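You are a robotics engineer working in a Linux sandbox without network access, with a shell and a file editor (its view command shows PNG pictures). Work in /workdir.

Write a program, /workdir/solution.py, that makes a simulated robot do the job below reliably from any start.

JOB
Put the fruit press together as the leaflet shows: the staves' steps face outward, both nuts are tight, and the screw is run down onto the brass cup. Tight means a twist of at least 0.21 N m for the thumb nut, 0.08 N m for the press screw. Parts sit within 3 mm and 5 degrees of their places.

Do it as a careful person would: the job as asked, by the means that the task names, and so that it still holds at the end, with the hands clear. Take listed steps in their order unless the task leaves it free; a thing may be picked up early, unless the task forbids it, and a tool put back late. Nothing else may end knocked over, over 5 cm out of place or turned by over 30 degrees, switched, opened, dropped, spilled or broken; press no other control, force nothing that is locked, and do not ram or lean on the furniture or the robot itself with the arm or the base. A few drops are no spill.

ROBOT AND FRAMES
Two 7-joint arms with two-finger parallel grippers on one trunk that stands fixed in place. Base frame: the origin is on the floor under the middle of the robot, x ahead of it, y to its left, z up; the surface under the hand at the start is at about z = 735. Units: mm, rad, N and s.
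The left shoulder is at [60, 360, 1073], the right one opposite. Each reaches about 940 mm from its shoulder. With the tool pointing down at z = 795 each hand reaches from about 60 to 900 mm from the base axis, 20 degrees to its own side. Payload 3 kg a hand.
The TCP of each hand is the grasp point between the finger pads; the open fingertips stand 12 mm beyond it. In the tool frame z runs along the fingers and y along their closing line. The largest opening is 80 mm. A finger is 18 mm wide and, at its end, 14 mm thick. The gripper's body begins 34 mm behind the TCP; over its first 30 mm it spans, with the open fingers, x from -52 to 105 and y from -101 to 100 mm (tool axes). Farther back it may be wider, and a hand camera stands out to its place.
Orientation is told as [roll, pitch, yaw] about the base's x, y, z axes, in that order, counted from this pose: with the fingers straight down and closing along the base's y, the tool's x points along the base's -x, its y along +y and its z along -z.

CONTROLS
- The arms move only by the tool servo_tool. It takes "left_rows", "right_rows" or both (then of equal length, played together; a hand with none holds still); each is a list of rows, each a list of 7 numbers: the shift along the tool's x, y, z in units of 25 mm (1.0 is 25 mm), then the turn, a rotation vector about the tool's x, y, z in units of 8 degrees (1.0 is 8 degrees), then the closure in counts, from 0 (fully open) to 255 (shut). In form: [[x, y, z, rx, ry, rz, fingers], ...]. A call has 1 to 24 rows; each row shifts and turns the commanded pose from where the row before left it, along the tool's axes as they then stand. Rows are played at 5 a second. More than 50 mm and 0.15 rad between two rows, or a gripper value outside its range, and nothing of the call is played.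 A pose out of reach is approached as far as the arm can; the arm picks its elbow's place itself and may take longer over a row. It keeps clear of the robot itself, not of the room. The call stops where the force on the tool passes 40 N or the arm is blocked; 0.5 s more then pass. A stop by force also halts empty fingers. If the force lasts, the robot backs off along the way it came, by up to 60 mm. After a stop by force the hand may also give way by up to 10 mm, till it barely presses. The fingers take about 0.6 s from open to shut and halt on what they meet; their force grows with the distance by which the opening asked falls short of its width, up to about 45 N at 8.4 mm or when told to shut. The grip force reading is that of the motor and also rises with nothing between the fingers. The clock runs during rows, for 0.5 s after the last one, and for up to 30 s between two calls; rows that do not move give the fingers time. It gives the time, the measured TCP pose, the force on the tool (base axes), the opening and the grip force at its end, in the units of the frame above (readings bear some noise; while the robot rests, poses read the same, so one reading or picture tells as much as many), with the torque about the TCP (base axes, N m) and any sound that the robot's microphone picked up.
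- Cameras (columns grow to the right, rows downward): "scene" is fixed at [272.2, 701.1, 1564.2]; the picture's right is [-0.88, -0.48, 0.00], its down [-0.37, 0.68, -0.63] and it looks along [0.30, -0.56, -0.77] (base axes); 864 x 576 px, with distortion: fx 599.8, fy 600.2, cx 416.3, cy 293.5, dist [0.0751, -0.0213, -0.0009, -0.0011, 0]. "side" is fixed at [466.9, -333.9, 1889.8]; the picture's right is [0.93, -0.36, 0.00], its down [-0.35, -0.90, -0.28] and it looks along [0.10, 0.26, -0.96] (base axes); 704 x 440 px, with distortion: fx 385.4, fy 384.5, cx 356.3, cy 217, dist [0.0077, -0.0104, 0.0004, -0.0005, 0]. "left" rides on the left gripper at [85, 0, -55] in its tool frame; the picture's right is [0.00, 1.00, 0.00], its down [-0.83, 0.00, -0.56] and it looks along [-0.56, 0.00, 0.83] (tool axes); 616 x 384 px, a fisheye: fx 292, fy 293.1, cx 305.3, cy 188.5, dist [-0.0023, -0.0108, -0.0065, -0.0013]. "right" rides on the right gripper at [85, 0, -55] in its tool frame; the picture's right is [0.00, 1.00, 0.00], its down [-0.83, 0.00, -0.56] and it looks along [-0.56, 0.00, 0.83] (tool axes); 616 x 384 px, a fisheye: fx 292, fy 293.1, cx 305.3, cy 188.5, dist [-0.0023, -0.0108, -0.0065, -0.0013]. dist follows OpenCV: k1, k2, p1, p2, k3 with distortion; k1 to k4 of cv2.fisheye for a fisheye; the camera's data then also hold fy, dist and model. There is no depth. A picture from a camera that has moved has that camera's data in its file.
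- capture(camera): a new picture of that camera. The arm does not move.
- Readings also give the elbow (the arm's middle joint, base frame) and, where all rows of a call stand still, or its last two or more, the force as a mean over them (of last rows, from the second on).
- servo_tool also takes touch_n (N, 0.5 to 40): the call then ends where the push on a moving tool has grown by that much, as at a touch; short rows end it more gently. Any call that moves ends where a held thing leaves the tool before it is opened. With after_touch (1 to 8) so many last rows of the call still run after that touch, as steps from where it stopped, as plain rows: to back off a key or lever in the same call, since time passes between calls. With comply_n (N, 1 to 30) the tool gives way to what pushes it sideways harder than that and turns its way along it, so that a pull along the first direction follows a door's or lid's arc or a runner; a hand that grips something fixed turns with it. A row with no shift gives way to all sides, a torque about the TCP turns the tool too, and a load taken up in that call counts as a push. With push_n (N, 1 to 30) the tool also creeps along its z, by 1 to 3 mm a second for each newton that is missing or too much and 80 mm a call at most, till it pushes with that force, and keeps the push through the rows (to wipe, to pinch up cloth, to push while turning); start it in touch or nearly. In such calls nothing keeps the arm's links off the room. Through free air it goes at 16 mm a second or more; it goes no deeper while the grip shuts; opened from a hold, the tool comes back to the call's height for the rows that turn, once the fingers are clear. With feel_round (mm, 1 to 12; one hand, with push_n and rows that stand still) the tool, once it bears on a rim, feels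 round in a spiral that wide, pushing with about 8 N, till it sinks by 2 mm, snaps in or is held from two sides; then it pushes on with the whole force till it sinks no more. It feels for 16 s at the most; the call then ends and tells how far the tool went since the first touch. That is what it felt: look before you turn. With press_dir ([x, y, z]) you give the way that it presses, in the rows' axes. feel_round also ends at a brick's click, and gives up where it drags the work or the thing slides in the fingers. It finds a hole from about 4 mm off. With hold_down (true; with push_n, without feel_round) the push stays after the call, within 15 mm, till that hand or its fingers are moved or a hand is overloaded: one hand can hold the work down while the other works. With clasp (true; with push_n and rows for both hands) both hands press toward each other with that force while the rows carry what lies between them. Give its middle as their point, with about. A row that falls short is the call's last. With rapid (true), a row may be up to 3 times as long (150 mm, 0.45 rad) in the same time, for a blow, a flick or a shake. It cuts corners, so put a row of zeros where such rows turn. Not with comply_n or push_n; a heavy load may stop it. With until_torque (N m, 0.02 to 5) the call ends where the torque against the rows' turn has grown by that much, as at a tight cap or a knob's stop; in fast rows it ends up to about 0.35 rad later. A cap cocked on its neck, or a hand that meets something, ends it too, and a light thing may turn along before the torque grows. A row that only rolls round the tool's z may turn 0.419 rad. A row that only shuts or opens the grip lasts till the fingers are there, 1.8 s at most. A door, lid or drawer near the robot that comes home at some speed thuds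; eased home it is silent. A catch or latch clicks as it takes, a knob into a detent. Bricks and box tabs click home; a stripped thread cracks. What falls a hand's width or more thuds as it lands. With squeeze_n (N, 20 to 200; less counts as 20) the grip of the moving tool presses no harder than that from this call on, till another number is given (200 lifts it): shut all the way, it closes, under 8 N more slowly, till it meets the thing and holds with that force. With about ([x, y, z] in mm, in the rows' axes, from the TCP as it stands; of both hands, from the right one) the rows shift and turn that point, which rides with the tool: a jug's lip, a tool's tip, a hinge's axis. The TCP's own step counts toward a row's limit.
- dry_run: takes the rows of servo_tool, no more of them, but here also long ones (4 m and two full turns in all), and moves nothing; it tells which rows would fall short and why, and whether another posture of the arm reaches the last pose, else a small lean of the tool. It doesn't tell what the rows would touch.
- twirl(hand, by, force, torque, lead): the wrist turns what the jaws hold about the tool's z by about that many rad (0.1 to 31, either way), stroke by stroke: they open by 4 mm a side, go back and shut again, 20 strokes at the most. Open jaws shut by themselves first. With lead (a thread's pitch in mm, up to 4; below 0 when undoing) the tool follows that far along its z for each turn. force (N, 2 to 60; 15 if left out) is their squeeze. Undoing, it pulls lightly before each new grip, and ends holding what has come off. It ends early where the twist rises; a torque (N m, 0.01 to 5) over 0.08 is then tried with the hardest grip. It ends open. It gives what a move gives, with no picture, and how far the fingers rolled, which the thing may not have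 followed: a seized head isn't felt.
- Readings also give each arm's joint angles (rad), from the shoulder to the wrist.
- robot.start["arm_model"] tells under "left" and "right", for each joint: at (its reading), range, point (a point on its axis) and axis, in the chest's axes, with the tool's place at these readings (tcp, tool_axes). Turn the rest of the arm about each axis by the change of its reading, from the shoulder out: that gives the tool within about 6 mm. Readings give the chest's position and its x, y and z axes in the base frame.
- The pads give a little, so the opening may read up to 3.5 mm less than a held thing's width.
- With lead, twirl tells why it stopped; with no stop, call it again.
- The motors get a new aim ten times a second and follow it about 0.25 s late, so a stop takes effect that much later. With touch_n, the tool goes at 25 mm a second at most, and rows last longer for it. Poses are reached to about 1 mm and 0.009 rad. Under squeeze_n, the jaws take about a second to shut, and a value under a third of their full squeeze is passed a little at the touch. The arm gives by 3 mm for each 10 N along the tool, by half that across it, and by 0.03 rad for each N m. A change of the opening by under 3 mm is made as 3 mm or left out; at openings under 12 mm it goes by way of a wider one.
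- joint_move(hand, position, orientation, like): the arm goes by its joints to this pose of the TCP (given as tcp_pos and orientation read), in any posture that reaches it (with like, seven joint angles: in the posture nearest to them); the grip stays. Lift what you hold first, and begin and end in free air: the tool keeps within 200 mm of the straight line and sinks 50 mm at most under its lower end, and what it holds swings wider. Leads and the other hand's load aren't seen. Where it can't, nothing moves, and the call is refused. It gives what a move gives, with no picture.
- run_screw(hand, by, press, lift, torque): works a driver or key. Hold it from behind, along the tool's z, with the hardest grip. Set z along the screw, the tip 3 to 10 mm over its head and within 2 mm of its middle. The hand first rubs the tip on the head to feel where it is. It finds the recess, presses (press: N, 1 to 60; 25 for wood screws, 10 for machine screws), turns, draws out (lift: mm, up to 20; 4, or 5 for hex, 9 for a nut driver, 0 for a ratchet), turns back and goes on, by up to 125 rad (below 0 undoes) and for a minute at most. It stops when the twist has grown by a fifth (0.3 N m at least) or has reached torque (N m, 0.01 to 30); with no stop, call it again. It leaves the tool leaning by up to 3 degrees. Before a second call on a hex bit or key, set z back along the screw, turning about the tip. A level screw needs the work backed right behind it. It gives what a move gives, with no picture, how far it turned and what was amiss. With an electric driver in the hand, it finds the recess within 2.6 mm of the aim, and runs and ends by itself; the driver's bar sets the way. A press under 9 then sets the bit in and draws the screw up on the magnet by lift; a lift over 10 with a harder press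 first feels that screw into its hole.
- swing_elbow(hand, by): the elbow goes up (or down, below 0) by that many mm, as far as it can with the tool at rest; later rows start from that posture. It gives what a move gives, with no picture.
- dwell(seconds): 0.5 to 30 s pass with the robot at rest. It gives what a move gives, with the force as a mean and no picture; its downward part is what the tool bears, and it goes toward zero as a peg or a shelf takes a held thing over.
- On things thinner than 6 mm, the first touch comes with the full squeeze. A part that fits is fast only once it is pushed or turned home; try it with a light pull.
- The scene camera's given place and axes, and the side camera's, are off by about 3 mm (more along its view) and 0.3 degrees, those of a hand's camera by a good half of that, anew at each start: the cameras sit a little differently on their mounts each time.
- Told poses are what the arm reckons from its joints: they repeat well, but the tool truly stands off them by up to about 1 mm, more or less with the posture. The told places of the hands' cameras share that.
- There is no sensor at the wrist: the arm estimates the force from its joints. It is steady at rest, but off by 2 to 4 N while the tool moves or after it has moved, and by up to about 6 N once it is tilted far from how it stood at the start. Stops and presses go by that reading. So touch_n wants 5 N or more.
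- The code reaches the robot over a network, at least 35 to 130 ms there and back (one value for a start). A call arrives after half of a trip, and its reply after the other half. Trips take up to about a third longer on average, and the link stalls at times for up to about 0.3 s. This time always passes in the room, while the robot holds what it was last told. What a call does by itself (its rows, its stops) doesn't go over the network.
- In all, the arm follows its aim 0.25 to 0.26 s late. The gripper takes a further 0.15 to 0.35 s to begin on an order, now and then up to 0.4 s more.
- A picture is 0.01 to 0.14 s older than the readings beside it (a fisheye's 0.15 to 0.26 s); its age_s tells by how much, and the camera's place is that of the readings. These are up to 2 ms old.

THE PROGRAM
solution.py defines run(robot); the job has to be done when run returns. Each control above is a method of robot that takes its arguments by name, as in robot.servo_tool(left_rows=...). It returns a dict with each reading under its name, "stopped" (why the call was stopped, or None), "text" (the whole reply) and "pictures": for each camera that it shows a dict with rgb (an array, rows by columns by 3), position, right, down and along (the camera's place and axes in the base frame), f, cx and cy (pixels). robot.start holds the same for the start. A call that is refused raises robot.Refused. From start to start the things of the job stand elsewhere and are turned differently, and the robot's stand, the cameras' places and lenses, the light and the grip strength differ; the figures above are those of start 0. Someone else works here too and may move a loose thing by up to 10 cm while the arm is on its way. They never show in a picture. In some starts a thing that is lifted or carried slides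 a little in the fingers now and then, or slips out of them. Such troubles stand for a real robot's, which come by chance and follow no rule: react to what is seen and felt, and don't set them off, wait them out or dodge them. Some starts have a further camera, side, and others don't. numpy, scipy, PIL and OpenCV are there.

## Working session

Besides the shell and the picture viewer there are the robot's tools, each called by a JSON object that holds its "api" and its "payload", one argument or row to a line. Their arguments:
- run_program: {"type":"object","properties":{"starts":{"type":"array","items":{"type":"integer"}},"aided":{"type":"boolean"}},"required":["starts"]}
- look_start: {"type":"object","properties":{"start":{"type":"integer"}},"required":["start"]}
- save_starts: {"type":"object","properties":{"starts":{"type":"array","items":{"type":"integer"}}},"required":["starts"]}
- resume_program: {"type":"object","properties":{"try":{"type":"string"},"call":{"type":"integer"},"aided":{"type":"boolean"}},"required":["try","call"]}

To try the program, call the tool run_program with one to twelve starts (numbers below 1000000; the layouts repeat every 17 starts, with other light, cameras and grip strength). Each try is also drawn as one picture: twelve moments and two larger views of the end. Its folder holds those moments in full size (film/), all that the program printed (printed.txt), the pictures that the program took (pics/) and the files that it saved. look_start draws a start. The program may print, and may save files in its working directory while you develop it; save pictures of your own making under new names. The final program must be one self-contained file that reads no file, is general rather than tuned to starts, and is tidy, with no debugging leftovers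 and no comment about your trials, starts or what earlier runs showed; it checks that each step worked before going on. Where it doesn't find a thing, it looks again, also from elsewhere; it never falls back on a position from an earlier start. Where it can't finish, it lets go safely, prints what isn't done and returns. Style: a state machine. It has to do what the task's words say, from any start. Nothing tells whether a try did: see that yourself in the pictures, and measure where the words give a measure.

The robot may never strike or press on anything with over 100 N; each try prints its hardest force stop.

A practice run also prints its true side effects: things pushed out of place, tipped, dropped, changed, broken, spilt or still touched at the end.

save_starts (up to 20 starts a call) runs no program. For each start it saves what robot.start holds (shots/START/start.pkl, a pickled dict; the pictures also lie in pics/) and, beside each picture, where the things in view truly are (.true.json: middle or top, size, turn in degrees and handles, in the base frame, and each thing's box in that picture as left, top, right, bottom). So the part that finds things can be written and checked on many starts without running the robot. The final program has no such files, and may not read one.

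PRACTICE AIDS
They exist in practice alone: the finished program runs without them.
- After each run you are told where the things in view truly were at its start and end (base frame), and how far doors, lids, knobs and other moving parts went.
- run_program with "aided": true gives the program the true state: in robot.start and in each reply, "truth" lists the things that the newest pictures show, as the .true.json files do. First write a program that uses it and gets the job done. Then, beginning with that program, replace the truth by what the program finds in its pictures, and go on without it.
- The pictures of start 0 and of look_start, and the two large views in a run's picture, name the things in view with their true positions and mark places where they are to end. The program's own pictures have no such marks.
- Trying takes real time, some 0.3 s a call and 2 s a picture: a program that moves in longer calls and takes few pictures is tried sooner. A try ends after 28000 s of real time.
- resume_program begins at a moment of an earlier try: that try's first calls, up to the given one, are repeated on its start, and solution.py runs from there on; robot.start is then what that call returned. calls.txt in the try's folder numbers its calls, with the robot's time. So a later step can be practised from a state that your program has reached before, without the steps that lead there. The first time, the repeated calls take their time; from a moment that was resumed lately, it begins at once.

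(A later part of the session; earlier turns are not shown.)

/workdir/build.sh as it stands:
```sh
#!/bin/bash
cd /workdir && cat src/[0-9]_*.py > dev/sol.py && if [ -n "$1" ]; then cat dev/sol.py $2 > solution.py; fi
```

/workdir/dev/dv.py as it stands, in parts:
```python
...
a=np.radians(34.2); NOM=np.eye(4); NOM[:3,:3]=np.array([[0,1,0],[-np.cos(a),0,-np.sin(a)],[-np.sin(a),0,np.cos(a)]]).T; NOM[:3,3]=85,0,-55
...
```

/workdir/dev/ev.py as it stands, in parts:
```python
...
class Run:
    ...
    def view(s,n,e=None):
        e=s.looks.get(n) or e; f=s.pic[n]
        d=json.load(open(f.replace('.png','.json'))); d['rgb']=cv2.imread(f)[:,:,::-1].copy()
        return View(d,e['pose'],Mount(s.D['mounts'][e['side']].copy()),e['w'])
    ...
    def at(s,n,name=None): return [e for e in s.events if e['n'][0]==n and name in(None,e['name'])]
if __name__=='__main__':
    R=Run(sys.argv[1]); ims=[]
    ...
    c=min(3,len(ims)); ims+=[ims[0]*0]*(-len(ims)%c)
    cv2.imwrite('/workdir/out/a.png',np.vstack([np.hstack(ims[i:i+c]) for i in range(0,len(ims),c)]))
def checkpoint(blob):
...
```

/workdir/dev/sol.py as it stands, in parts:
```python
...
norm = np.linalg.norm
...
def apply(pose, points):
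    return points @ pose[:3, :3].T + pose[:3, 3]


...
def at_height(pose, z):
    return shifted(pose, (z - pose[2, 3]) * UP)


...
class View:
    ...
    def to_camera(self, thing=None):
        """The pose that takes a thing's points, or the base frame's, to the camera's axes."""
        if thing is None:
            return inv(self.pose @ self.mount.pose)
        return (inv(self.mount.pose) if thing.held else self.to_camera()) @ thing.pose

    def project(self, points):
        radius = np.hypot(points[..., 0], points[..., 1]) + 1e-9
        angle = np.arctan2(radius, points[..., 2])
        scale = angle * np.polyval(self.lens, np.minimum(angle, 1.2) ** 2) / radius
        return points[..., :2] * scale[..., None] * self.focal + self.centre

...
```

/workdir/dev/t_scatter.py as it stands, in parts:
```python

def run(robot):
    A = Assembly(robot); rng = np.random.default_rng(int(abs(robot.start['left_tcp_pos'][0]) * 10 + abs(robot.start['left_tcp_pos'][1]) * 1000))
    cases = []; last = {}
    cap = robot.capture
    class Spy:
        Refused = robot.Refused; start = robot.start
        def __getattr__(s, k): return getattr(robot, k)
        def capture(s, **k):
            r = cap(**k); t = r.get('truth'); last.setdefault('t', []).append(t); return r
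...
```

{"api": "run_program", "payload": {
  "starts": [0,1,2,3,4,5,6,7],
  "aided": true
}}

```text
start 0: the program crashed; ended at 0 s after 0 calls; force stops 0; side effects: none; picture: runs/024_start0/film.png
truly, at the start (base frame, mm): press base middle [581.0, -112.0, 837.0], turned 177.0 degrees; stave middle [487.0, 129.0, 793.0], turned -93.0 degrees; stave middle [485.0, 78.0, 793.0], turned -93.0 degrees; stave middle [529.0, 127.0, 793.0], turned -93.0 degrees; stave middle [527.0, 76.0, 793.0], turned -93.0 degrees; stave middle [571.0, 125.0, 793.0], turned -93.0 degrees; stave middle [568.0, 74.0, 793.0], turned -93.0 degrees; stave middle [613.0, 123.0, 793.0], turned -93.0 degrees; stave middle [610.0, 72.0, 793.0], turned -93.0 degrees; stave middle [655.0, 121.0, 793.0], turned -93.0 degrees; stave middle [652.0, 69.0, 793.0], turned -93.0 degrees; wide hoop middle [578.0, 395.0, 743.0], turned 106.0 degrees; narrow hoop middle [853.0, 285.0, 743.0], turned 122.0 degrees; pressing plate middle [505.0, -325.0, 771.0], turned -95.0 degrees; thrust cup middle [610.0, -289.0, 743.0], turned -116.0 degrees; press beam middle [754.0, -402.0, 748.0], turned -72.0 degrees
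truly, at the end (base frame, mm): press base middle [581.0, -112.0, 837.0], turned 177.0 degrees; stave middle [487.0, 129.0, 793.0], turned -93.0 degrees; stave middle [485.0, 78.0, 793.0], turned -93.0 degrees; stave middle [529.0, 127.0, 793.0], turned -93.0 degrees; stave middle [527.0, 76.0, 793.0], turned -93.0 degrees; stave middle [571.0, 125.0, 793.0], turned -93.0 degrees; stave middle [568.0, 74.0, 793.0], turned -93.0 degrees; stave middle [613.0, 123.0, 793.0], turned -93.0 degrees; stave middle [610.0, 72.0, 793.0], turned -93.0 degrees; stave middle [655.0, 121.0, 793.0], turned -93.0 degrees; stave middle [652.0, 69.0, 793.0], turned -93.0 degrees; wide hoop middle [578.0, 395.0, 743.0], turned 106.0 degrees; narrow hoop middle [853.0, 285.0, 743.0], turned 122.0 degrees; pressing plate middle [505.0, -325.0, 771.0], turned -95.0 degrees; thrust cup middle [610.0, -289.0, 743.0], turned -116.0 degrees; press beam middle [754.0, -402.0, 748.0], turned -72.0 degrees
Traceback (most recent call last):
  File "solution.py", line 1682, in run
    while A.survey() is State.SURVEY: pass
          ~~~~~~~~^^
  File "solution.py", line 1644, in g
    _checks.append((_n[0], name.upper(), _dump(self)))
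                                         ~~~~~^^^^^^
  File "solution.py", line 1639, in _dump
    f = io.BytesIO(); P(f).dump(A.__dict__); rd.update(keep); return zlib.compress(f.getvalue())
                      ~~~~~~~~~^^^^^^^^^^^^
AttributeError: Can't get local object 'run.<locals>.Spy'

start 1: the program crashed; ended at 0 s after 0 calls; force stops 0; side effects: none; picture: runs/024_start1/film.png
truly, at the start (base frame, mm): press base middle [623.0, -189.0, 837.0], turned -91.0 degrees; stave middle [506.0, 31.0, 793.0], turned -90.0 degrees; stave middle [506.0, -21.0, 793.0], turned -90.0 degrees; stave middle [548.0, 31.0, 793.0], turned -90.0 degrees; stave middle [548.0, -21.0, 793.0], turned -90.0 degrees; stave middle [590.0, 31.0, 793.0], turned -90.0 degrees; stave middle [590.0, -21.0, 793.0], turned -90.0 degrees; stave middle [632.0, 31.0, 793.0], turned -90.0 degrees; stave middle [632.0, -21.0, 793.0], turned -90.0 degrees; stave middle [674.0, 31.0, 793.0], turned -90.0 degrees; stave middle [674.0, -21.0, 793.0], turned -90.0 degrees; wide hoop middle [495.0, 165.0, 743.0], turned -50.0 degrees; narrow hoop middle [719.0, 208.0, 743.0], turned 122.0 degrees; pressing plate middle [668.0, -406.0, 771.0], turned -153.0 degrees; thrust cup middle [442.0, -542.0, 743.0], turned 97.0 degrees; press beam middle [892.0, -485.0, 748.0], turned -16.0 degrees
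truly, at the end (base frame, mm): press base middle [623.0, -189.0, 837.0], turned -91.0 degrees; stave middle [506.0, 31.0, 793.0], turned -90.0 degrees; stave middle [506.0, -21.0, 793.0], turned -90.0 degrees; stave middle [548.0, 31.0, 793.0], turned -90.0 degrees; stave middle [548.0, -21.0, 793.0], turned -90.0 degrees; stave middle [590.0, 31.0, 793.0], turned -90.0 degrees; stave middle [590.0, -21.0, 793.0], turned -90.0 degrees; stave middle [632.0, 31.0, 793.0], turned -90.0 degrees; stave middle [632.0, -21.0, 793.0], turned -90.0 degrees; stave middle [674.0, 31.0, 793.0], turned -90.0 degrees; stave middle [674.0, -21.0, 793.0], turned -90.0 degrees; wide hoop middle [495.0, 165.0, 743.0], turned -50.0 degrees; narrow hoop middle [719.0, 208.0, 743.0], turned 122.0 degrees; pressing plate middle [668.0, -406.0, 771.0], turned -153.0 degrees; thrust cup middle [442.0, -542.0, 743.0], turned 97.0 degrees; press beam middle [892.0, -485.0, 748.0], turned -16.0 degrees
Traceback (most recent call last):
  File "solution.py", line 1682, in run
    while A.survey() is State.SURVEY: pass
          ~~~~~~~~^^
  File "solution.py", line 1644, in g
    _checks.append((_n[0], name.upper(), _dump(self)))
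                                         ~~~~~^^^^^^
  File "solution.py", line 1639, in _dump
    f = io.BytesIO(); P(f).dump(A.__dict__); rd.update(keep); return zlib.compress(f.getvalue())
                      ~~~~~~~~~^^^^^^^^^^^^
AttributeError: Can't get local object 'run.<locals>.Spy'

start 2: the program crashed; ended at 0 s after 0 calls; force stops 0; side effects: none; picture: runs/024_start2/film.png
truly, at the start (base frame, mm): press base middle [664.0, -75.0, 837.0], turned -10.0 degrees; stave middle [502.0, 175.0, 793.0], turned -89.0 degrees; stave middle [503.0, 123.0, 793.0], turned -89.0 degrees; stave middle [544.0, 176.0, 793.0], turned -89.0 degrees; stave middle [545.0, 124.0, 793.0], turned -89.0 degrees; stave middle [586.0, 176.0, 793.0], turned -89.0 degrees; stave middle [587.0, 124.0, 793.0], turned -89.0 degrees; stave middle [628.0, 177.0, 793.0], turned -89.0 degrees; stave middle [629.0, 125.0, 793.0], turned -89.0 degrees; stave middle [670.0, 178.0, 793.0], turned -89.0 degrees; stave middle [671.0, 126.0, 793.0], turned -89.0 degrees; wide hoop middle [525.0, 331.0, 743.0], turned -39.0 degrees; narrow hoop middle [807.0, 207.0, 743.0], turned -64.0 degrees; pressing plate middle [462.0, -317.0, 771.0], turned -85.0 degrees; thrust cup middle [465.0, -179.0, 743.0], turned 159.0 degrees; press beam middle [698.0, -426.0, 748.0], turned -80.0 degrees
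truly, at the end (base frame, mm): press base middle [664.0, -75.0, 837.0], turned -10.0 degrees; stave middle [502.0, 175.0, 793.0], turned -89.0 degrees; stave middle [503.0, 123.0, 793.0], turned -89.0 degrees; stave middle [544.0, 176.0, 793.0], turned -89.0 degrees; stave middle [545.0, 124.0, 793.0], turned -89.0 degrees; stave middle [586.0, 176.0, 793.0], turned -89.0 degrees; stave middle [587.0, 124.0, 793.0], turned -89.0 degrees; stave middle [628.0, 177.0, 793.0], turned -89.0 degrees; stave middle [629.0, 125.0, 793.0], turned -89.0 degrees; stave middle [670.0, 178.0, 793.0], turned -89.0 degrees; stave middle [671.0, 126.0, 793.0], turned -89.0 degrees; wide hoop middle [525.0, 331.0, 743.0], turned -39.0 degrees; narrow hoop middle [807.0, 207.0, 743.0], turned -64.0 degrees; pressing plate middle [462.0, -317.0, 771.0], turned -85.0 degrees; thrust cup middle [465.0, -179.0, 743.0], turned 159.0 degrees; press beam middle [698.0, -426.0, 748.0], turned -80.0 degrees
Traceback (most recent call last):
  File "solution.py", line 1682, in run
    while A.survey() is State.SURVEY: pass
          ~~~~~~~~^^
  File "solution.py", line 1644, in g
    _checks.append((_n[0], name.upper(), _dump(self)))
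                                         ~~~~~^^^^^^
  File "solution.py", line 1639, in _dump
    f = io.BytesIO(); P(f).dump(A.__dict__); rd.update(keep); return zlib.compress(f.getvalue())
                      ~~~~~~~~~^^^^^^^^^^^^
AttributeError: Can't get local object 'run.<locals>.Spy'

start 3: the program crashed; ended at 0 s after 0 calls; force stops 0; side effects: none; picture: runs/024_start3/film.png
truly, at the start (base frame, mm): press base middle [717.0, -7.0, 837.0], turned -91.0 degrees; stave middle [547.0, 250.0, 793.0], turned -92.0 degrees; stave middle [546.0, 198.0, 793.0], turned -92.0 degrees; stave middle [589.0, 248.0, 793.0], turned -92.0 degrees; stave middle [588.0, 196.0, 793.0], turned -92.0 degrees; stave middle [631.0, 247.0, 793.0], turned -92.0 degrees; stave middle [630.0, 195.0, 793.0], turned -92.0 degrees; stave middle [673.0, 246.0, 793.0], turned -92.0 degrees; stave middle [672.0, 194.0, 793.0], turned -92.0 degrees; stave middle [715.0, 245.0, 793.0], turned -92.0 degrees; stave middle [714.0, 193.0, 793.0], turned -92.0 degrees; wide hoop middle [545.0, 419.0, 743.0], turned 89.0 degrees; narrow hoop middle [783.0, 433.0, 743.0], turned -59.0 degrees; pressing plate middle [508.0, -96.0, 771.0], turned 28.0 degrees; thrust cup middle [541.0, -228.0, 743.0], turned 119.0 degrees; press beam middle [681.0, -388.0, 748.0], turned -65.0 degrees
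truly, at the end (base frame, mm): press base middle [717.0, -7.0, 837.0], turned -91.0 degrees; stave middle [547.0, 250.0, 793.0], turned -92.0 degrees; stave middle [546.0, 198.0, 793.0], turned -92.0 degrees; stave middle [589.0, 248.0, 793.0], turned -92.0 degrees; stave middle [588.0, 196.0, 793.0], turned -92.0 degrees; stave middle [631.0, 247.0, 793.0], turned -92.0 degrees; stave middle [630.0, 195.0, 793.0], turned -92.0 degrees; stave middle [673.0, 246.0, 793.0], turned -92.0 degrees; stave middle [672.0, 194.0, 793.0], turned -92.0 degrees; stave middle [715.0, 245.0, 793.0], turned -92.0 degrees; stave middle [714.0, 193.0, 793.0], turned -92.0 degrees; wide hoop middle [545.0, 419.0, 743.0], turned 89.0 degrees; narrow hoop middle [783.0, 433.0, 743.0], turned -59.0 degrees; pressing plate middle [508.0, -96.0, 771.0], turned 28.0 degrees; thrust cup middle [541.0, -228.0, 743.0], turned 119.0 degrees; press beam middle [681.0, -388.0, 748.0], turned -65.0 degrees
Traceback (most recent call last):
  File "solution.py", line 1682, in run
    while A.survey() is State.SURVEY: pass
          ~~~~~~~~^^
  File "solution.py", line 1644, in g
    _checks.append((_n[0], name.upper(), _dump(self)))
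                                         ~~~~~^^^^^^
  File "solution.py", line 1639, in _dump
    f = io.BytesIO(); P(f).dump(A.__dict__); rd.update(keep); return zlib.compress(f.getvalue())
                      ~~~~~~~~~^^^^^^^^^^^^
AttributeError: Can't get local object 'run.<locals>.Spy'

start 4: the program crashed; ended at 0 s after 0 calls; force stops 0; side effects: none; picture: runs/024_start4/film.png
truly, at the start (base frame, mm): press base middle [622.0, 3.0, 837.0], turned -85.0 degrees; stave middle [556.0, 231.0, 793.0], turned -90.0 degrees; stave middle [556.0, 179.0, 793.0], turned -90.0 degrees; stave middle [598.0, 231.0, 793.0], turned -90.0 degrees; stave middle [598.0, 179.0, 793.0], turned -90.0 degrees; stave middle [640.0, 231.0, 793.0], turned -90.0 degrees; stave middle [640.0, 179.0, 793.0], turned -90.0 degrees; stave middle [682.0, 231.0, 793.0], turned -90.0 degrees; stave middle [682.0, 179.0, 793.0], turned -90.0 degrees; stave middle [724.0, 231.0, 793.0], turned -90.0 degrees; stave middle [724.0, 179.0, 793.0], turned -90.0 degrees; wide hoop middle [591.0, 378.0, 743.0], turned -24.0 degrees; narrow hoop middle [840.0, 366.0, 743.0], turned -2.0 degrees; pressing plate middle [485.0, -214.0, 771.0], turned -146.0 degrees; thrust cup middle [818.0, -89.0, 743.0], turned -96.0 degrees; press beam middle [780.0, -256.0, 748.0], turned -91.0 degrees
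truly, at the end (base frame, mm): press base middle [622.0, 3.0, 837.0], turned -85.0 degrees; stave middle [556.0, 231.0, 793.0], turned -90.0 degrees; stave middle [556.0, 179.0, 793.0], turned -90.0 degrees; stave middle [598.0, 231.0, 793.0], turned -90.0 degrees; stave middle [598.0, 179.0, 793.0], turned -90.0 degrees; stave middle [640.0, 231.0, 793.0], turned -90.0 degrees; stave middle [640.0, 179.0, 793.0], turned -90.0 degrees; stave middle [682.0, 231.0, 793.0], turned -90.0 degrees; stave middle [682.0, 179.0, 793.0], turned -90.0 degrees; stave middle [724.0, 231.0, 793.0], turned -90.0 degrees; stave middle [724.0, 179.0, 793.0], turned -90.0 degrees; wide hoop middle [591.0, 378.0, 743.0], turned -24.0 degrees; narrow hoop middle [840.0, 366.0, 743.0], turned -2.0 degrees; pressing plate middle [485.0, -214.0, 771.0], turned -146.0 degrees; thrust cup middle [818.0, -89.0, 743.0], turned -96.0 degrees; press beam middle [780.0, -256.0, 748.0], turned -91.0 degrees
Traceback (most recent call last):
  File "solution.py", line 1682, in run
    while A.survey() is State.SURVEY: pass
          ~~~~~~~~^^
  File "solution.py", line 1644, in g
    _checks.append((_n[0], name.upper(), _dump(self)))
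                                         ~~~~~^^^^^^
  File "solution.py", line 1639, in _dump
    f = io.BytesIO(); P(f).dump(A.__dict__); rd.update(keep); return zlib.compress(f.getvalue())
                      ~~~~~~~~~^^^^^^^^^^^^
AttributeError: Can't get local object 'run.<locals>.Spy'

start 5: the program crashed; ended at 0 s after 0 calls; force stops 0; side effects: none; picture: runs/024_start5/film.png
truly, at the start (base frame, mm): press base middle [590.0, -163.0, 837.0], turned -83.0 degrees; stave middle [485.0, 73.0, 793.0], turned -92.0 degrees; stave middle [483.0, 21.0, 793.0], turned -92.0 degrees; stave middle [527.0, 71.0, 793.0], turned -92.0 degrees; stave middle [525.0, 19.0, 793.0], turned -92.0 degrees; stave middle [569.0, 69.0, 793.0], turned -92.0 degrees; stave middle [567.0, 17.0, 793.0], turned -92.0 degrees; stave middle [611.0, 67.0, 793.0], turned -92.0 degrees; stave middle [609.0, 15.0, 793.0], turned -92.0 degrees; stave middle [653.0, 66.0, 793.0], turned -92.0 degrees; stave middle [651.0, 14.0, 793.0], turned -92.0 degrees; wide hoop middle [436.0, 257.0, 743.0], turned -98.0 degrees; narrow hoop middle [622.0, 246.0, 743.0], turned -77.0 degrees; pressing plate middle [367.0, -371.0, 771.0], turned 178.0 degrees; thrust cup middle [494.0, -506.0, 743.0], turned 21.0 degrees; press beam middle [711.0, -484.0, 748.0], turned 87.0 degrees
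truly, at the end (base frame, mm): press base middle [590.0, -163.0, 837.0], turned -83.0 degrees; stave middle [485.0, 73.0, 793.0], turned -92.0 degrees; stave middle [483.0, 21.0, 793.0], turned -92.0 degrees; stave middle [527.0, 71.0, 793.0], turned -92.0 degrees; stave middle [525.0, 19.0, 793.0], turned -92.0 degrees; stave middle [569.0, 69.0, 793.0], turned -92.0 degrees; stave middle [567.0, 17.0, 793.0], turned -92.0 degrees; stave middle [611.0, 67.0, 793.0], turned -92.0 degrees; stave middle [609.0, 15.0, 793.0], turned -92.0 degrees; stave middle [653.0, 66.0, 793.0], turned -92.0 degrees; stave middle [651.0, 14.0, 793.0], turned -92.0 degrees; wide hoop middle [436.0, 257.0, 743.0], turned -98.0 degrees; narrow hoop middle [622.0, 246.0, 743.0], turned -77.0 degrees; pressing plate middle [367.0, -371.0, 771.0], turned 178.0 degrees; thrust cup middle [494.0, -506.0, 743.0], turned 21.0 degrees; press beam middle [711.0, -484.0, 748.0], turned 87.0 degrees
Traceback (most recent call last):
  File "solution.py", line 1682, in run
    while A.survey() is State.SURVEY: pass
          ~~~~~~~~^^
  File "solution.py", line 1644, in g
    _checks.append((_n[0], name.upper(), _dump(self)))
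                                         ~~~~~^^^^^^
  File "solution.py", line 1639, in _dump
    f = io.BytesIO(); P(f).dump(A.__dict__); rd.update(keep); return zlib.compress(f.getvalue())
                      ~~~~~~~~~^^^^^^^^^^^^
AttributeError: Can't get local object 'run.<locals>.Spy'

start 6: the program crashed; ended at 0 s after 0 calls; force stops 0; side effects: none; picture: runs/024_start6/film.png
truly, at the start (base frame, mm): press base middle [630.0, -98.0, 837.0], turned -92.0 degrees; stave middle [590.0, 175.0, 793.0], turned -97.0 degrees; stave middle [584.0, 123.0, 793.0], turned -97.0 degrees; stave middle [631.0, 170.0, 793.0], turned -97.0 degrees; stave middle [626.0, 118.0, 793.0], turned -97.0 degrees; stave middle [673.0, 165.0, 793.0], turned -97.0 degrees; stave middle [667.0, 114.0, 793.0], turned -97.0 degrees; stave middle [715.0, 160.0, 793.0], turned -97.0 degrees; stave middle [709.0, 109.0, 793.0], turned -97.0 degrees; stave middle [757.0, 156.0, 793.0], turned -97.0 degrees; stave middle [751.0, 104.0, 793.0], turned -97.0 degrees; wide hoop middle [495.0, 312.0, 743.0], turned 86.0 degrees; narrow hoop middle [714.0, 334.0, 743.0], turned 114.0 degrees; pressing plate middle [487.0, -341.0, 771.0], turned 180.0 degrees; thrust cup middle [853.0, -143.0, 743.0], turned -162.0 degrees; press beam middle [833.0, -444.0, 748.0], turned 89.0 degrees
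truly, at the end (base frame, mm): press base middle [630.0, -98.0, 837.0], turned -92.0 degrees; stave middle [590.0, 175.0, 793.0], turned -97.0 degrees; stave middle [584.0, 123.0, 793.0], turned -97.0 degrees; stave middle [631.0, 170.0, 793.0], turned -97.0 degrees; stave middle [626.0, 118.0, 793.0], turned -97.0 degrees; stave middle [673.0, 165.0, 793.0], turned -97.0 degrees; stave middle [667.0, 114.0, 793.0], turned -97.0 degrees; stave middle [715.0, 160.0, 793.0], turned -97.0 degrees; stave middle [709.0, 109.0, 793.0], turned -97.0 degrees; stave middle [757.0, 156.0, 793.0], turned -97.0 degrees; stave middle [751.0, 104.0, 793.0], turned -97.0 degrees; wide hoop middle [495.0, 312.0, 743.0], turned 86.0 degrees; narrow hoop middle [714.0, 334.0, 743.0], turned 114.0 degrees; pressing plate middle [487.0, -341.0, 771.0], turned 180.0 degrees; thrust cup middle [853.0, -143.0, 743.0], turned -162.0 degrees; press beam middle [833.0, -444.0, 748.0], turned 89.0 degrees
Traceback (most recent call last):
  File "solution.py", line 1682, in run
    while A.survey() is State.SURVEY: pass
          ~~~~~~~~^^
  File "solution.py", line 1644, in g
    _checks.append((_n[0], name.upper(), _dump(self)))
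                                         ~~~~~^^^^^^
  File "solution.py", line 1639, in _dump
    f = io.BytesIO(); P(f).dump(A.__dict__); rd.update(keep); return zlib.compress(f.getvalue())
                      ~~~~~~~~~^^^^^^^^^^^^
AttributeError: Can't get local object 'run.<locals>.Spy'

start 7: the program crashed; ended at 0 s after 0 calls; force stops 0; side effects: none; picture: runs/024_start7/film.png
truly, at the start (base frame, mm): press base middle [569.0, 60.0, 837.0], turned -88.0 degrees; stave middle [380.0, 321.0, 793.0], turned -105.0 degrees; stave middle [367.0, 270.0, 793.0], turned -105.0 degrees; stave middle [421.0, 310.0, 793.0], turned -105.0 degrees; stave middle [407.0, 260.0, 793.0], turned -105.0 degrees; stave middle [461.0, 299.0, 793.0], turned -105.0 degrees; stave middle [448.0, 249.0, 793.0], turned -105.0 degrees; stave middle [502.0, 288.0, 793.0], turned -105.0 degrees; stave middle [488.0, 238.0, 793.0], turned -105.0 degrees; stave middle [542.0, 277.0, 793.0], turned -105.0 degrees; stave middle [529.0, 227.0, 793.0], turned -105.0 degrees; wide hoop middle [430.0, 527.0, 743.0], turned -101.0 degrees; narrow hoop middle [719.0, 452.0, 743.0], turned -1.0 degrees; pressing plate middle [434.0, -147.0, 771.0], turned 159.0 degrees; thrust cup middle [581.0, -123.0, 743.0], turned -115.0 degrees; press beam middle [676.0, -212.0, 748.0], turned 81.0 degrees
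truly, at the end (base frame, mm): press base middle [569.0, 60.0, 837.0], turned -88.0 degrees; stave middle [380.0, 321.0, 793.0], turned -105.0 degrees; stave middle [367.0, 270.0, 793.0], turned -105.0 degrees; stave middle [421.0, 310.0, 793.0], turned -105.0 degrees; stave middle [407.0, 260.0, 793.0], turned -105.0 degrees; stave middle [461.0, 299.0, 793.0], turned -105.0 degrees; stave middle [448.0, 249.0, 793.0], turned -105.0 degrees; stave middle [502.0, 288.0, 793.0], turned -105.0 degrees; stave middle [488.0, 238.0, 793.0], turned -105.0 degrees; stave middle [542.0, 277.0, 793.0], turned -105.0 degrees; stave middle [529.0, 227.0, 793.0], turned -105.0 degrees; wide hoop middle [430.0, 527.0, 743.0], turned -101.0 degrees; narrow hoop middle [719.0, 452.0, 743.0], turned -1.0 degrees; pressing plate middle [434.0, -147.0, 771.0], turned 159.0 degrees; thrust cup middle [581.0, -123.0, 743.0], turned -115.0 degrees; press beam middle [676.0, -212.0, 748.0], turned 81.0 degrees
Traceback (most recent call last):
  File "solution.py", line 1682, in run
    while A.survey() is State.SURVEY: pass
          ~~~~~~~~^^
  File "solution.py", line 1644, in g
    _checks.append((_n[0], name.upper(), _dump(self)))
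                                         ~~~~~^^^^^^
  File "solution.py", line 1639, in _dump
    f = io.BytesIO(); P(f).dump(A.__dict__); rd.update(keep); return zlib.compress(f.getvalue())
                      ~~~~~~~~~^^^^^^^^^^^^
AttributeError: Can't get local object 'run.<locals>.Spy'
```

```bash
cd /workdir; rm -rf runs/024_*; sed -i 's/^def run(robot):/_dump = lambda A: None\ndef run(robot):/' dev/t_scatter.py; ./build.sh 1 "dev/dbg.py dev/t_scatter.py"; python3 -c "import ast;ast.parse(open('solution.py').read())"; grep -n "_dump" solution.py
```

```text
1632:def _dump(A):
1644:        _checks.append((_n[0], name.upper(), _dump(self)))
1672:_dump = lambda A: None
```

{"api": "run_program", "payload": {
  "starts": [0,1,2,3,4,7],
  "aided": true
}}

```text
start 0: the program ran to its end; ended at 276 s after 150 calls; force stops 0; side effects: none; picture: runs/025_start0/film.png
truly, at the start (base frame, mm): press base middle [581.0, -112.0, 837.0], turned 177.0 degrees; stave middle [487.0, 129.0, 793.0], turned -93.0 degrees; stave middle [485.0, 78.0, 793.0], turned -93.0 degrees; stave middle [529.0, 127.0, 793.0], turned -93.0 degrees; stave middle [527.0, 76.0, 793.0], turned -93.0 degrees; stave middle [571.0, 125.0, 793.0], turned -93.0 degrees; stave middle [568.0, 74.0, 793.0], turned -93.0 degrees; stave middle [613.0, 123.0, 793.0], turned -93.0 degrees; stave middle [610.0, 72.0, 793.0], turned -93.0 degrees; stave middle [655.0, 121.0, 793.0], turned -93.0 degrees; stave middle [652.0, 69.0, 793.0], turned -93.0 degrees; wide hoop middle [578.0, 395.0, 743.0], turned 106.0 degrees; narrow hoop middle [853.0, 285.0, 743.0], turned 122.0 degrees; pressing plate middle [505.0, -325.0, 771.0], turned -95.0 degrees; thrust cup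 middle [610.0, -289.0, 743.0], turned -116.0 degrees; press beam middle [754.0, -402.0, 748.0], turned -72.0 degrees
truly, at the end (base frame, mm): press base middle [581.0, -112.0, 837.0], turned 177.0 degrees; stave middle [487.0, 129.0, 793.0], turned -93.0 degrees; stave middle [485.0, 78.0, 793.0], turned -93.0 degrees; stave middle [529.0, 127.0, 793.0], turned -93.0 degrees; stave middle [527.0, 76.0, 793.0], turned -93.0 degrees; stave middle [571.0, 125.0, 793.0], turned -93.0 degrees; stave middle [568.0, 74.0, 793.0], turned -93.0 degrees; stave middle [613.0, 123.0, 793.0], turned -93.0 degrees; stave middle [552.0, -3.0, 742.0], turned -119.0 degrees; stave middle [655.0, 121.0, 793.0], turned -93.0 degrees; stave middle [652.0, 69.0, 793.0], turned -93.0 degrees; wide hoop middle [578.0, 395.0, 743.0], turned 106.0 degrees; narrow hoop middle [837.0, 255.0, 743.0], turned 122.0 degrees; pressing plate middle [496.0, -321.0, 780.0], turned -81.0 degrees; thrust cup middle [610.0, -289.0, 743.0], turned -116.0 degrees; press beam middle [735.0, -369.0, 748.0], turned -72.0 degrees
cup the fingers did not get round the cup
[('stave', False), ('screw', False), ('nut', True), ('plate', False), ('beam', False), ('nut', False), ('narrow hoop', False)]

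start 1: the program ran to its end; ended at 312 s after 162 calls; force stops 0; side effects: none; picture: runs/025_start1/film.png
truly, at the start (base frame, mm): press base middle [623.0, -189.0, 837.0], turned -91.0 degrees; stave middle [506.0, 31.0, 793.0], turned -90.0 degrees; stave middle [506.0, -21.0, 793.0], turned -90.0 degrees; stave middle [548.0, 31.0, 793.0], turned -90.0 degrees; stave middle [548.0, -21.0, 793.0], turned -90.0 degrees; stave middle [590.0, 31.0, 793.0], turned -90.0 degrees; stave middle [590.0, -21.0, 793.0], turned -90.0 degrees; stave middle [632.0, 31.0, 793.0], turned -90.0 degrees; stave middle [632.0, -21.0, 793.0], turned -90.0 degrees; stave middle [674.0, 31.0, 793.0], turned -90.0 degrees; stave middle [674.0, -21.0, 793.0], turned -90.0 degrees; wide hoop middle [495.0, 165.0, 743.0], turned -50.0 degrees; narrow hoop middle [719.0, 208.0, 743.0], turned 122.0 degrees; pressing plate middle [668.0, -406.0, 771.0], turned -153.0 degrees; thrust cup middle [442.0, -542.0, 743.0], turned 97.0 degrees; press beam middle [892.0, -485.0, 748.0], turned -16.0 degrees
truly, at the end (base frame, mm): press base middle [623.0, -189.0, 837.0], turned -91.0 degrees; stave middle [525.0, -2.0, 811.0], turned -90.0 degrees; stave middle [506.0, -21.0, 793.0], turned -90.0 degrees; stave middle [548.0, 31.0, 793.0], turned -90.0 degrees; stave middle [548.0, -21.0, 793.0], turned -90.0 degrees; stave middle [590.0, 31.0, 793.0], turned -90.0 degrees; stave middle [590.0, -21.0, 793.0], turned -90.0 degrees; stave middle [632.0, 31.0, 793.0], turned -90.0 degrees; stave middle [632.0, -21.0, 793.0], turned -90.0 degrees; stave middle [674.0, 31.0, 793.0], turned -90.0 degrees; stave middle [674.0, -21.0, 793.0], turned -90.0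 degrees; wide hoop middle [495.0, 165.0, 743.0], turned -50.0 degrees; narrow hoop middle [695.0, 144.0, 743.0], turned 122.0 degrees; pressing plate middle [724.0, -305.0, 771.0], turned -147.0 degrees; thrust cup middle [431.0, -528.0, 743.0], turned 98.0 degrees; press beam middle [863.0, -451.0, 748.0], turned -16.0 degrees
[('stave', False), ('screw', False), ('nut', False), ('cup', True), ('plate', True), ('beam', False), ('nut', True), ('narrow hoop', False)]

start 2: the program ran to its end; ended at 287 s after 158 calls; force stops 0; side effects: none; picture: runs/025_start2/film.png
truly, at the start (base frame, mm): press base middle [664.0, -75.0, 837.0], turned -10.0 degrees; stave middle [502.0, 175.0, 793.0], turned -89.0 degrees; stave middle [503.0, 123.0, 793.0], turned -89.0 degrees; stave middle [544.0, 176.0, 793.0], turned -89.0 degrees; stave middle [545.0, 124.0, 793.0], turned -89.0 degrees; stave middle [586.0, 176.0, 793.0], turned -89.0 degrees; stave middle [587.0, 124.0, 793.0], turned -89.0 degrees; stave middle [628.0, 177.0, 793.0], turned -89.0 degrees; stave middle [629.0, 125.0, 793.0], turned -89.0 degrees; stave middle [670.0, 178.0, 793.0], turned -89.0 degrees; stave middle [671.0, 126.0, 793.0], turned -89.0 degrees; wide hoop middle [525.0, 331.0, 743.0], turned -39.0 degrees; narrow hoop middle [807.0, 207.0, 743.0], turned -64.0 degrees; pressing plate middle [462.0, -317.0, 771.0], turned -85.0 degrees; thrust cup middle [465.0, -179.0, 743.0], turned 159.0 degrees; press beam middle [698.0, -426.0, 748.0], turned -80.0 degrees
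truly, at the end (base frame, mm): press base middle [664.0, -75.0, 837.0], turned -10.0 degrees; stave middle [502.0, 175.0, 793.0], turned -89.0 degrees; stave middle [503.0, 123.0, 793.0], turned -89.0 degrees; stave middle [544.0, 176.0, 793.0], turned -89.0 degrees; stave middle [545.0, 124.0, 793.0], turned -89.0 degrees; stave middle [586.0, 176.0, 793.0], turned -89.0 degrees; stave middle [587.0, 124.0, 793.0], turned -89.0 degrees; stave middle [628.0, 177.0, 793.0], turned -89.0 degrees; stave middle [548.0, 41.0, 742.0], turned 129.0 degrees; stave middle [670.0, 178.0, 793.0], turned -89.0 degrees; stave middle [671.0, 126.0, 793.0], turned -89.0 degrees; wide hoop middle [525.0, 331.0, 743.0], turned -39.0 degrees; narrow hoop middle [790.0, 154.0, 743.0], turned -64.0 degrees; pressing plate middle [411.0, -394.0, 779.0], turned -114.0 degrees; thrust cup middle [489.0, -181.0, 743.0], turned 164.0 degrees; press beam middle [680.0, -375.0, 757.0], turned -78.0 degrees
[('stave', False), ('screw', False), ('nut', False), ('cup', True), ('plate', True), ('beam', False), ('nut', False), ('narrow hoop', False)]

start 3: the program ran to its end; ended at 303 s after 158 calls; force stops 0; side effects: press nut0 on the floor; picture: runs/025_start3/film.png
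truly, at the start (base frame, mm): press base middle [717.0, -7.0, 837.0], turned -91.0 degrees; stave middle [547.0, 250.0, 793.0], turned -92.0 degrees; stave middle [546.0, 198.0, 793.0], turned -92.0 degrees; stave middle [589.0, 248.0, 793.0], turned -92.0 degrees; stave middle [588.0, 196.0, 793.0], turned -92.0 degrees; stave middle [631.0, 247.0, 793.0], turned -92.0 degrees; stave middle [630.0, 195.0, 793.0], turned -92.0 degrees; stave middle [673.0, 246.0, 793.0], turned -92.0 degrees; stave middle [672.0, 194.0, 793.0], turned -92.0 degrees; stave middle [715.0, 245.0, 793.0], turned -92.0 degrees; stave middle [714.0, 193.0, 793.0], turned -92.0 degrees; wide hoop middle [545.0, 419.0, 743.0], turned 89.0 degrees; narrow hoop middle [783.0, 433.0, 743.0], turned -59.0 degrees; pressing plate middle [508.0, -96.0, 771.0], turned 28.0 degrees; thrust cup middle [541.0, -228.0, 743.0], turned 119.0 degrees; press beam middle [681.0, -388.0, 748.0], turned -65.0 degrees
truly, at the end (base frame, mm): press base middle [717.0, -7.0, 837.0], turned -91.0 degrees; stave middle [547.0, 250.0, 793.0], turned -92.0 degrees; stave middle [546.0, 198.0, 793.0], turned -92.0 degrees; stave middle [589.0, 248.0, 793.0], turned -92.0 degrees; stave middle [624.0, 146.0, 785.0], turned -91.0 degrees; stave middle [631.0, 247.0, 793.0], turned -92.0 degrees; stave middle [630.0, 195.0, 793.0], turned -92.0 degrees; stave middle [673.0, 246.0, 793.0], turned -92.0 degrees; stave middle [672.0, 194.0, 793.0], turned -92.0 degrees; stave middle [715.0, 245.0, 793.0], turned -92.0 degrees; stave middle [714.0, 193.0, 793.0], turned -92.0 degrees; wide hoop middle [545.0, 419.0, 743.0], turned 89.0 degrees; narrow hoop middle [783.0, 409.0, 743.0], turned -59.0 degrees;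 pressing plate middle [563.0, -74.0, 771.0], turned 28.0 degrees; thrust cup middle [540.0, -260.0, 743.0], turned -152.0 degrees; press beam middle [683.0, -372.0, 748.0], turned -65.0 degrees
[('stave', False), ('screw', False), ('nut', False), ('cup', True), ('plate', False), ('beam', False), ('nut', True), ('narrow hoop', False)]

start 4: the program ran to its end; ended at 283 s after 156 calls; force stops 0; side effects: press nut1 on the floor; picture: runs/025_start4/film.png
truly, at the start (base frame, mm): press base middle [622.0, 3.0, 837.0], turned -85.0 degrees; stave middle [556.0, 231.0, 793.0], turned -90.0 degrees; stave middle [556.0, 179.0, 793.0], turned -90.0 degrees; stave middle [598.0, 231.0, 793.0], turned -90.0 degrees; stave middle [598.0, 179.0, 793.0], turned -90.0 degrees; stave middle [640.0, 231.0, 793.0], turned -90.0 degrees; stave middle [640.0, 179.0, 793.0], turned -90.0 degrees; stave middle [682.0, 231.0, 793.0], turned -90.0 degrees; stave middle [682.0, 179.0, 793.0], turned -90.0 degrees; stave middle [724.0, 231.0, 793.0], turned -90.0 degrees; stave middle [724.0, 179.0, 793.0], turned -90.0 degrees; wide hoop middle [591.0, 378.0, 743.0], turned -24.0 degrees; narrow hoop middle [840.0, 366.0, 743.0], turned -2.0 degrees; pressing plate middle [485.0, -214.0, 771.0], turned -146.0 degrees; thrust cup middle [818.0, -89.0, 743.0], turned -96.0 degrees; press beam middle [780.0, -256.0, 748.0], turned -91.0 degrees
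truly, at the end (base frame, mm): press base middle [622.0, 3.0, 837.0], turned -85.0 degrees; stave middle [556.0, 231.0, 793.0], turned -90.0 degrees; stave middle [556.0, 179.0, 793.0], turned -90.0 degrees; stave middle [653.0, 205.0, 774.0], turned 100.0 degrees; stave middle [594.0, 179.0, 793.0], turned -90.0 degrees; stave middle [640.0, 231.0, 793.0], turned -90.0 degrees; stave middle [640.0, 179.0, 793.0], turned -90.0 degrees; stave middle [682.0, 231.0, 793.0], turned -92.0 degrees; stave middle [682.0, 180.0, 793.0], turned -90.0 degrees; stave middle [724.0, 231.0, 793.0], turned -90.0 degrees; stave middle [724.0, 179.0, 793.0], turned -90.0 degrees; wide hoop middle [591.0, 378.0, 743.0], turned -24.0 degrees; narrow hoop middle [825.0, 317.0, 743.0], turned -2.0 degrees; pressing plate middle [436.0, -306.0, 771.0], turned -148.0 degrees; thrust cup middle [873.0, -166.0, 743.0], turned 177.0 degrees; press beam middle [749.0, -216.0, 748.0], turned -90.0 degrees
cup the right arm was stopped on its way
[('stave', False), ('screw', False), ('nut', False), ('plate', True), ('beam', False), ('nut', True), ('narrow hoop', False)]

start 7: the program ran to its end; ended at 259 s after 145 calls; force stops 0; side effects: none; picture: runs/025_start7/film.png
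truly, at the start (base frame, mm): press base middle [569.0, 60.0, 837.0], turned -88.0 degrees; stave middle [380.0, 321.0, 793.0], turned -105.0 degrees; stave middle [367.0, 270.0, 793.0], turned -105.0 degrees; stave middle [421.0, 310.0, 793.0], turned -105.0 degrees; stave middle [407.0, 260.0, 793.0], turned -105.0 degrees; stave middle [461.0, 299.0, 793.0], turned -105.0 degrees; stave middle [448.0, 249.0, 793.0], turned -105.0 degrees; stave middle [502.0, 288.0, 793.0], turned -105.0 degrees; stave middle [488.0, 238.0, 793.0], turned -105.0 degrees; stave middle [542.0, 277.0, 793.0], turned -105.0 degrees; stave middle [529.0, 227.0, 793.0], turned -105.0 degrees; wide hoop middle [430.0, 527.0, 743.0], turned -101.0 degrees; narrow hoop middle [719.0, 452.0, 743.0], turned -1.0 degrees; pressing plate middle [434.0, -147.0, 771.0], turned 159.0 degrees; thrust cup middle [581.0, -123.0, 743.0], turned -115.0 degrees; press beam middle [676.0, -212.0, 748.0], turned 81.0 degrees
truly, at the end (base frame, mm): press base middle [569.0, 60.0, 837.0], turned -88.0 degrees; stave middle [380.0, 321.0, 793.0], turned -105.0 degrees; stave middle [367.0, 270.0, 793.0], turned -105.0 degrees; stave middle [421.0, 310.0, 793.0], turned -105.0 degrees; stave middle [407.0, 260.0, 793.0], turned -105.0 degrees; stave middle [461.0, 299.0, 793.0], turned -105.0 degrees; stave middle [448.0, 249.0, 793.0], turned -105.0 degrees; stave middle [502.0, 288.0, 793.0], turned -105.0 degrees; stave middle [453.0, 124.0, 742.0], turned 130.0 degrees; stave middle [542.0, 277.0, 793.0], turned -105.0 degrees; stave middle [529.0, 227.0, 793.0], turned -105.0 degrees; wide hoop middle [430.0, 527.0, 743.0], turned -101.0 degrees; narrow hoop middle [695.0, 407.0, 743.0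], turned -1.0 degrees; pressing plate middle [417.0, -148.0, 771.0], turned 158.0 degrees; thrust cup middle [590.0, -255.0, 743.0], turned -100.0 degrees; press beam middle [674.0, -178.0, 748.0], turned 77.0 degrees
plate the plate is not where it was
[('stave', False), ('screw', False), ('nut', False), ('cup', False), ('beam', True), ('nut', False), ('narrow hoop', False)]
```

```bash
cd /workdir/dev; cat > sc.py <<'EOF'
from ev import *
def cases():
    for d in sorted(glob.glob('/workdir/runs/025_start*')):
        R=Run(d.split('/')[-1])
        for i,c in enumerate(R.D['cases']):
            T=c['truth'][-1]; T=T['things'] if isinstance(T,dict) else T
            c['T']=T; c['R']=R; c['tag']=d[-1]+'.'+str(i); yield c
if __name__=='__main__':
    C=list(cases()); print([t for t in C[1]['T'] if 'screw' in t['name'] or 'nut' in t['name']], set(t['name'] for t in C[1]['T']))
    ims=[]
    for name in ('stave','screw','nut','cup','plate','beam'):
        for c in C:
            if c['name']!=name: continue
            v=c['R'].view(c['n'][0]); key={'cup':'thrust cup','plate':'pressing plate','beam':'press beam'}.get(name,name)
            known=[p for n,p in c['things'] if n==name]
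            ts=[t for t in c['T'] if key in t['name'] and 'block' not in t['name'] and 'rack' not in t['name'] and all(norm(np.array(t['centre'][:2])-p[:2,3])>8 for p in known)]
            p=min((np.array(t['centre']) for t in ts),key=lambda p:norm(p[:2]-c['pose'][:2,3])) if ts else at_height(c['pose'],745)[:3,3]
            u=v.project(apply(v.to_camera(),p)); r=30 if name in('nut','cup') else 80
            im=cv2.getRectSubPix(v.image[:,:,::-1].astype(np.uint8).copy(),(2*r,2*r),tuple(map(float,u))); im=cv2.resize(im,(200,200),interpolation=cv2.INTER_CUBIC)
            cv2.putText(im,f"{c['tag']} {name} {'F'*c['forced']} z{p[2]-735:.0f}",(3,14),0,.5,(255,0,0),2); ims.append(im)
    ims+=[ims[0]*0]*(-len(ims)%8); cv2.imwrite('/workdir/out/a.png',np.vstack([np.hstack(ims[i:i+8]) for i in range(0,len(ims),8)]))
EOF
python3 sc.py
```

```text
[] {'wide hoop', 'press beam', 'thrust cup', 'stave', 'narrow hoop', 'pressing plate', 'press base'}
```

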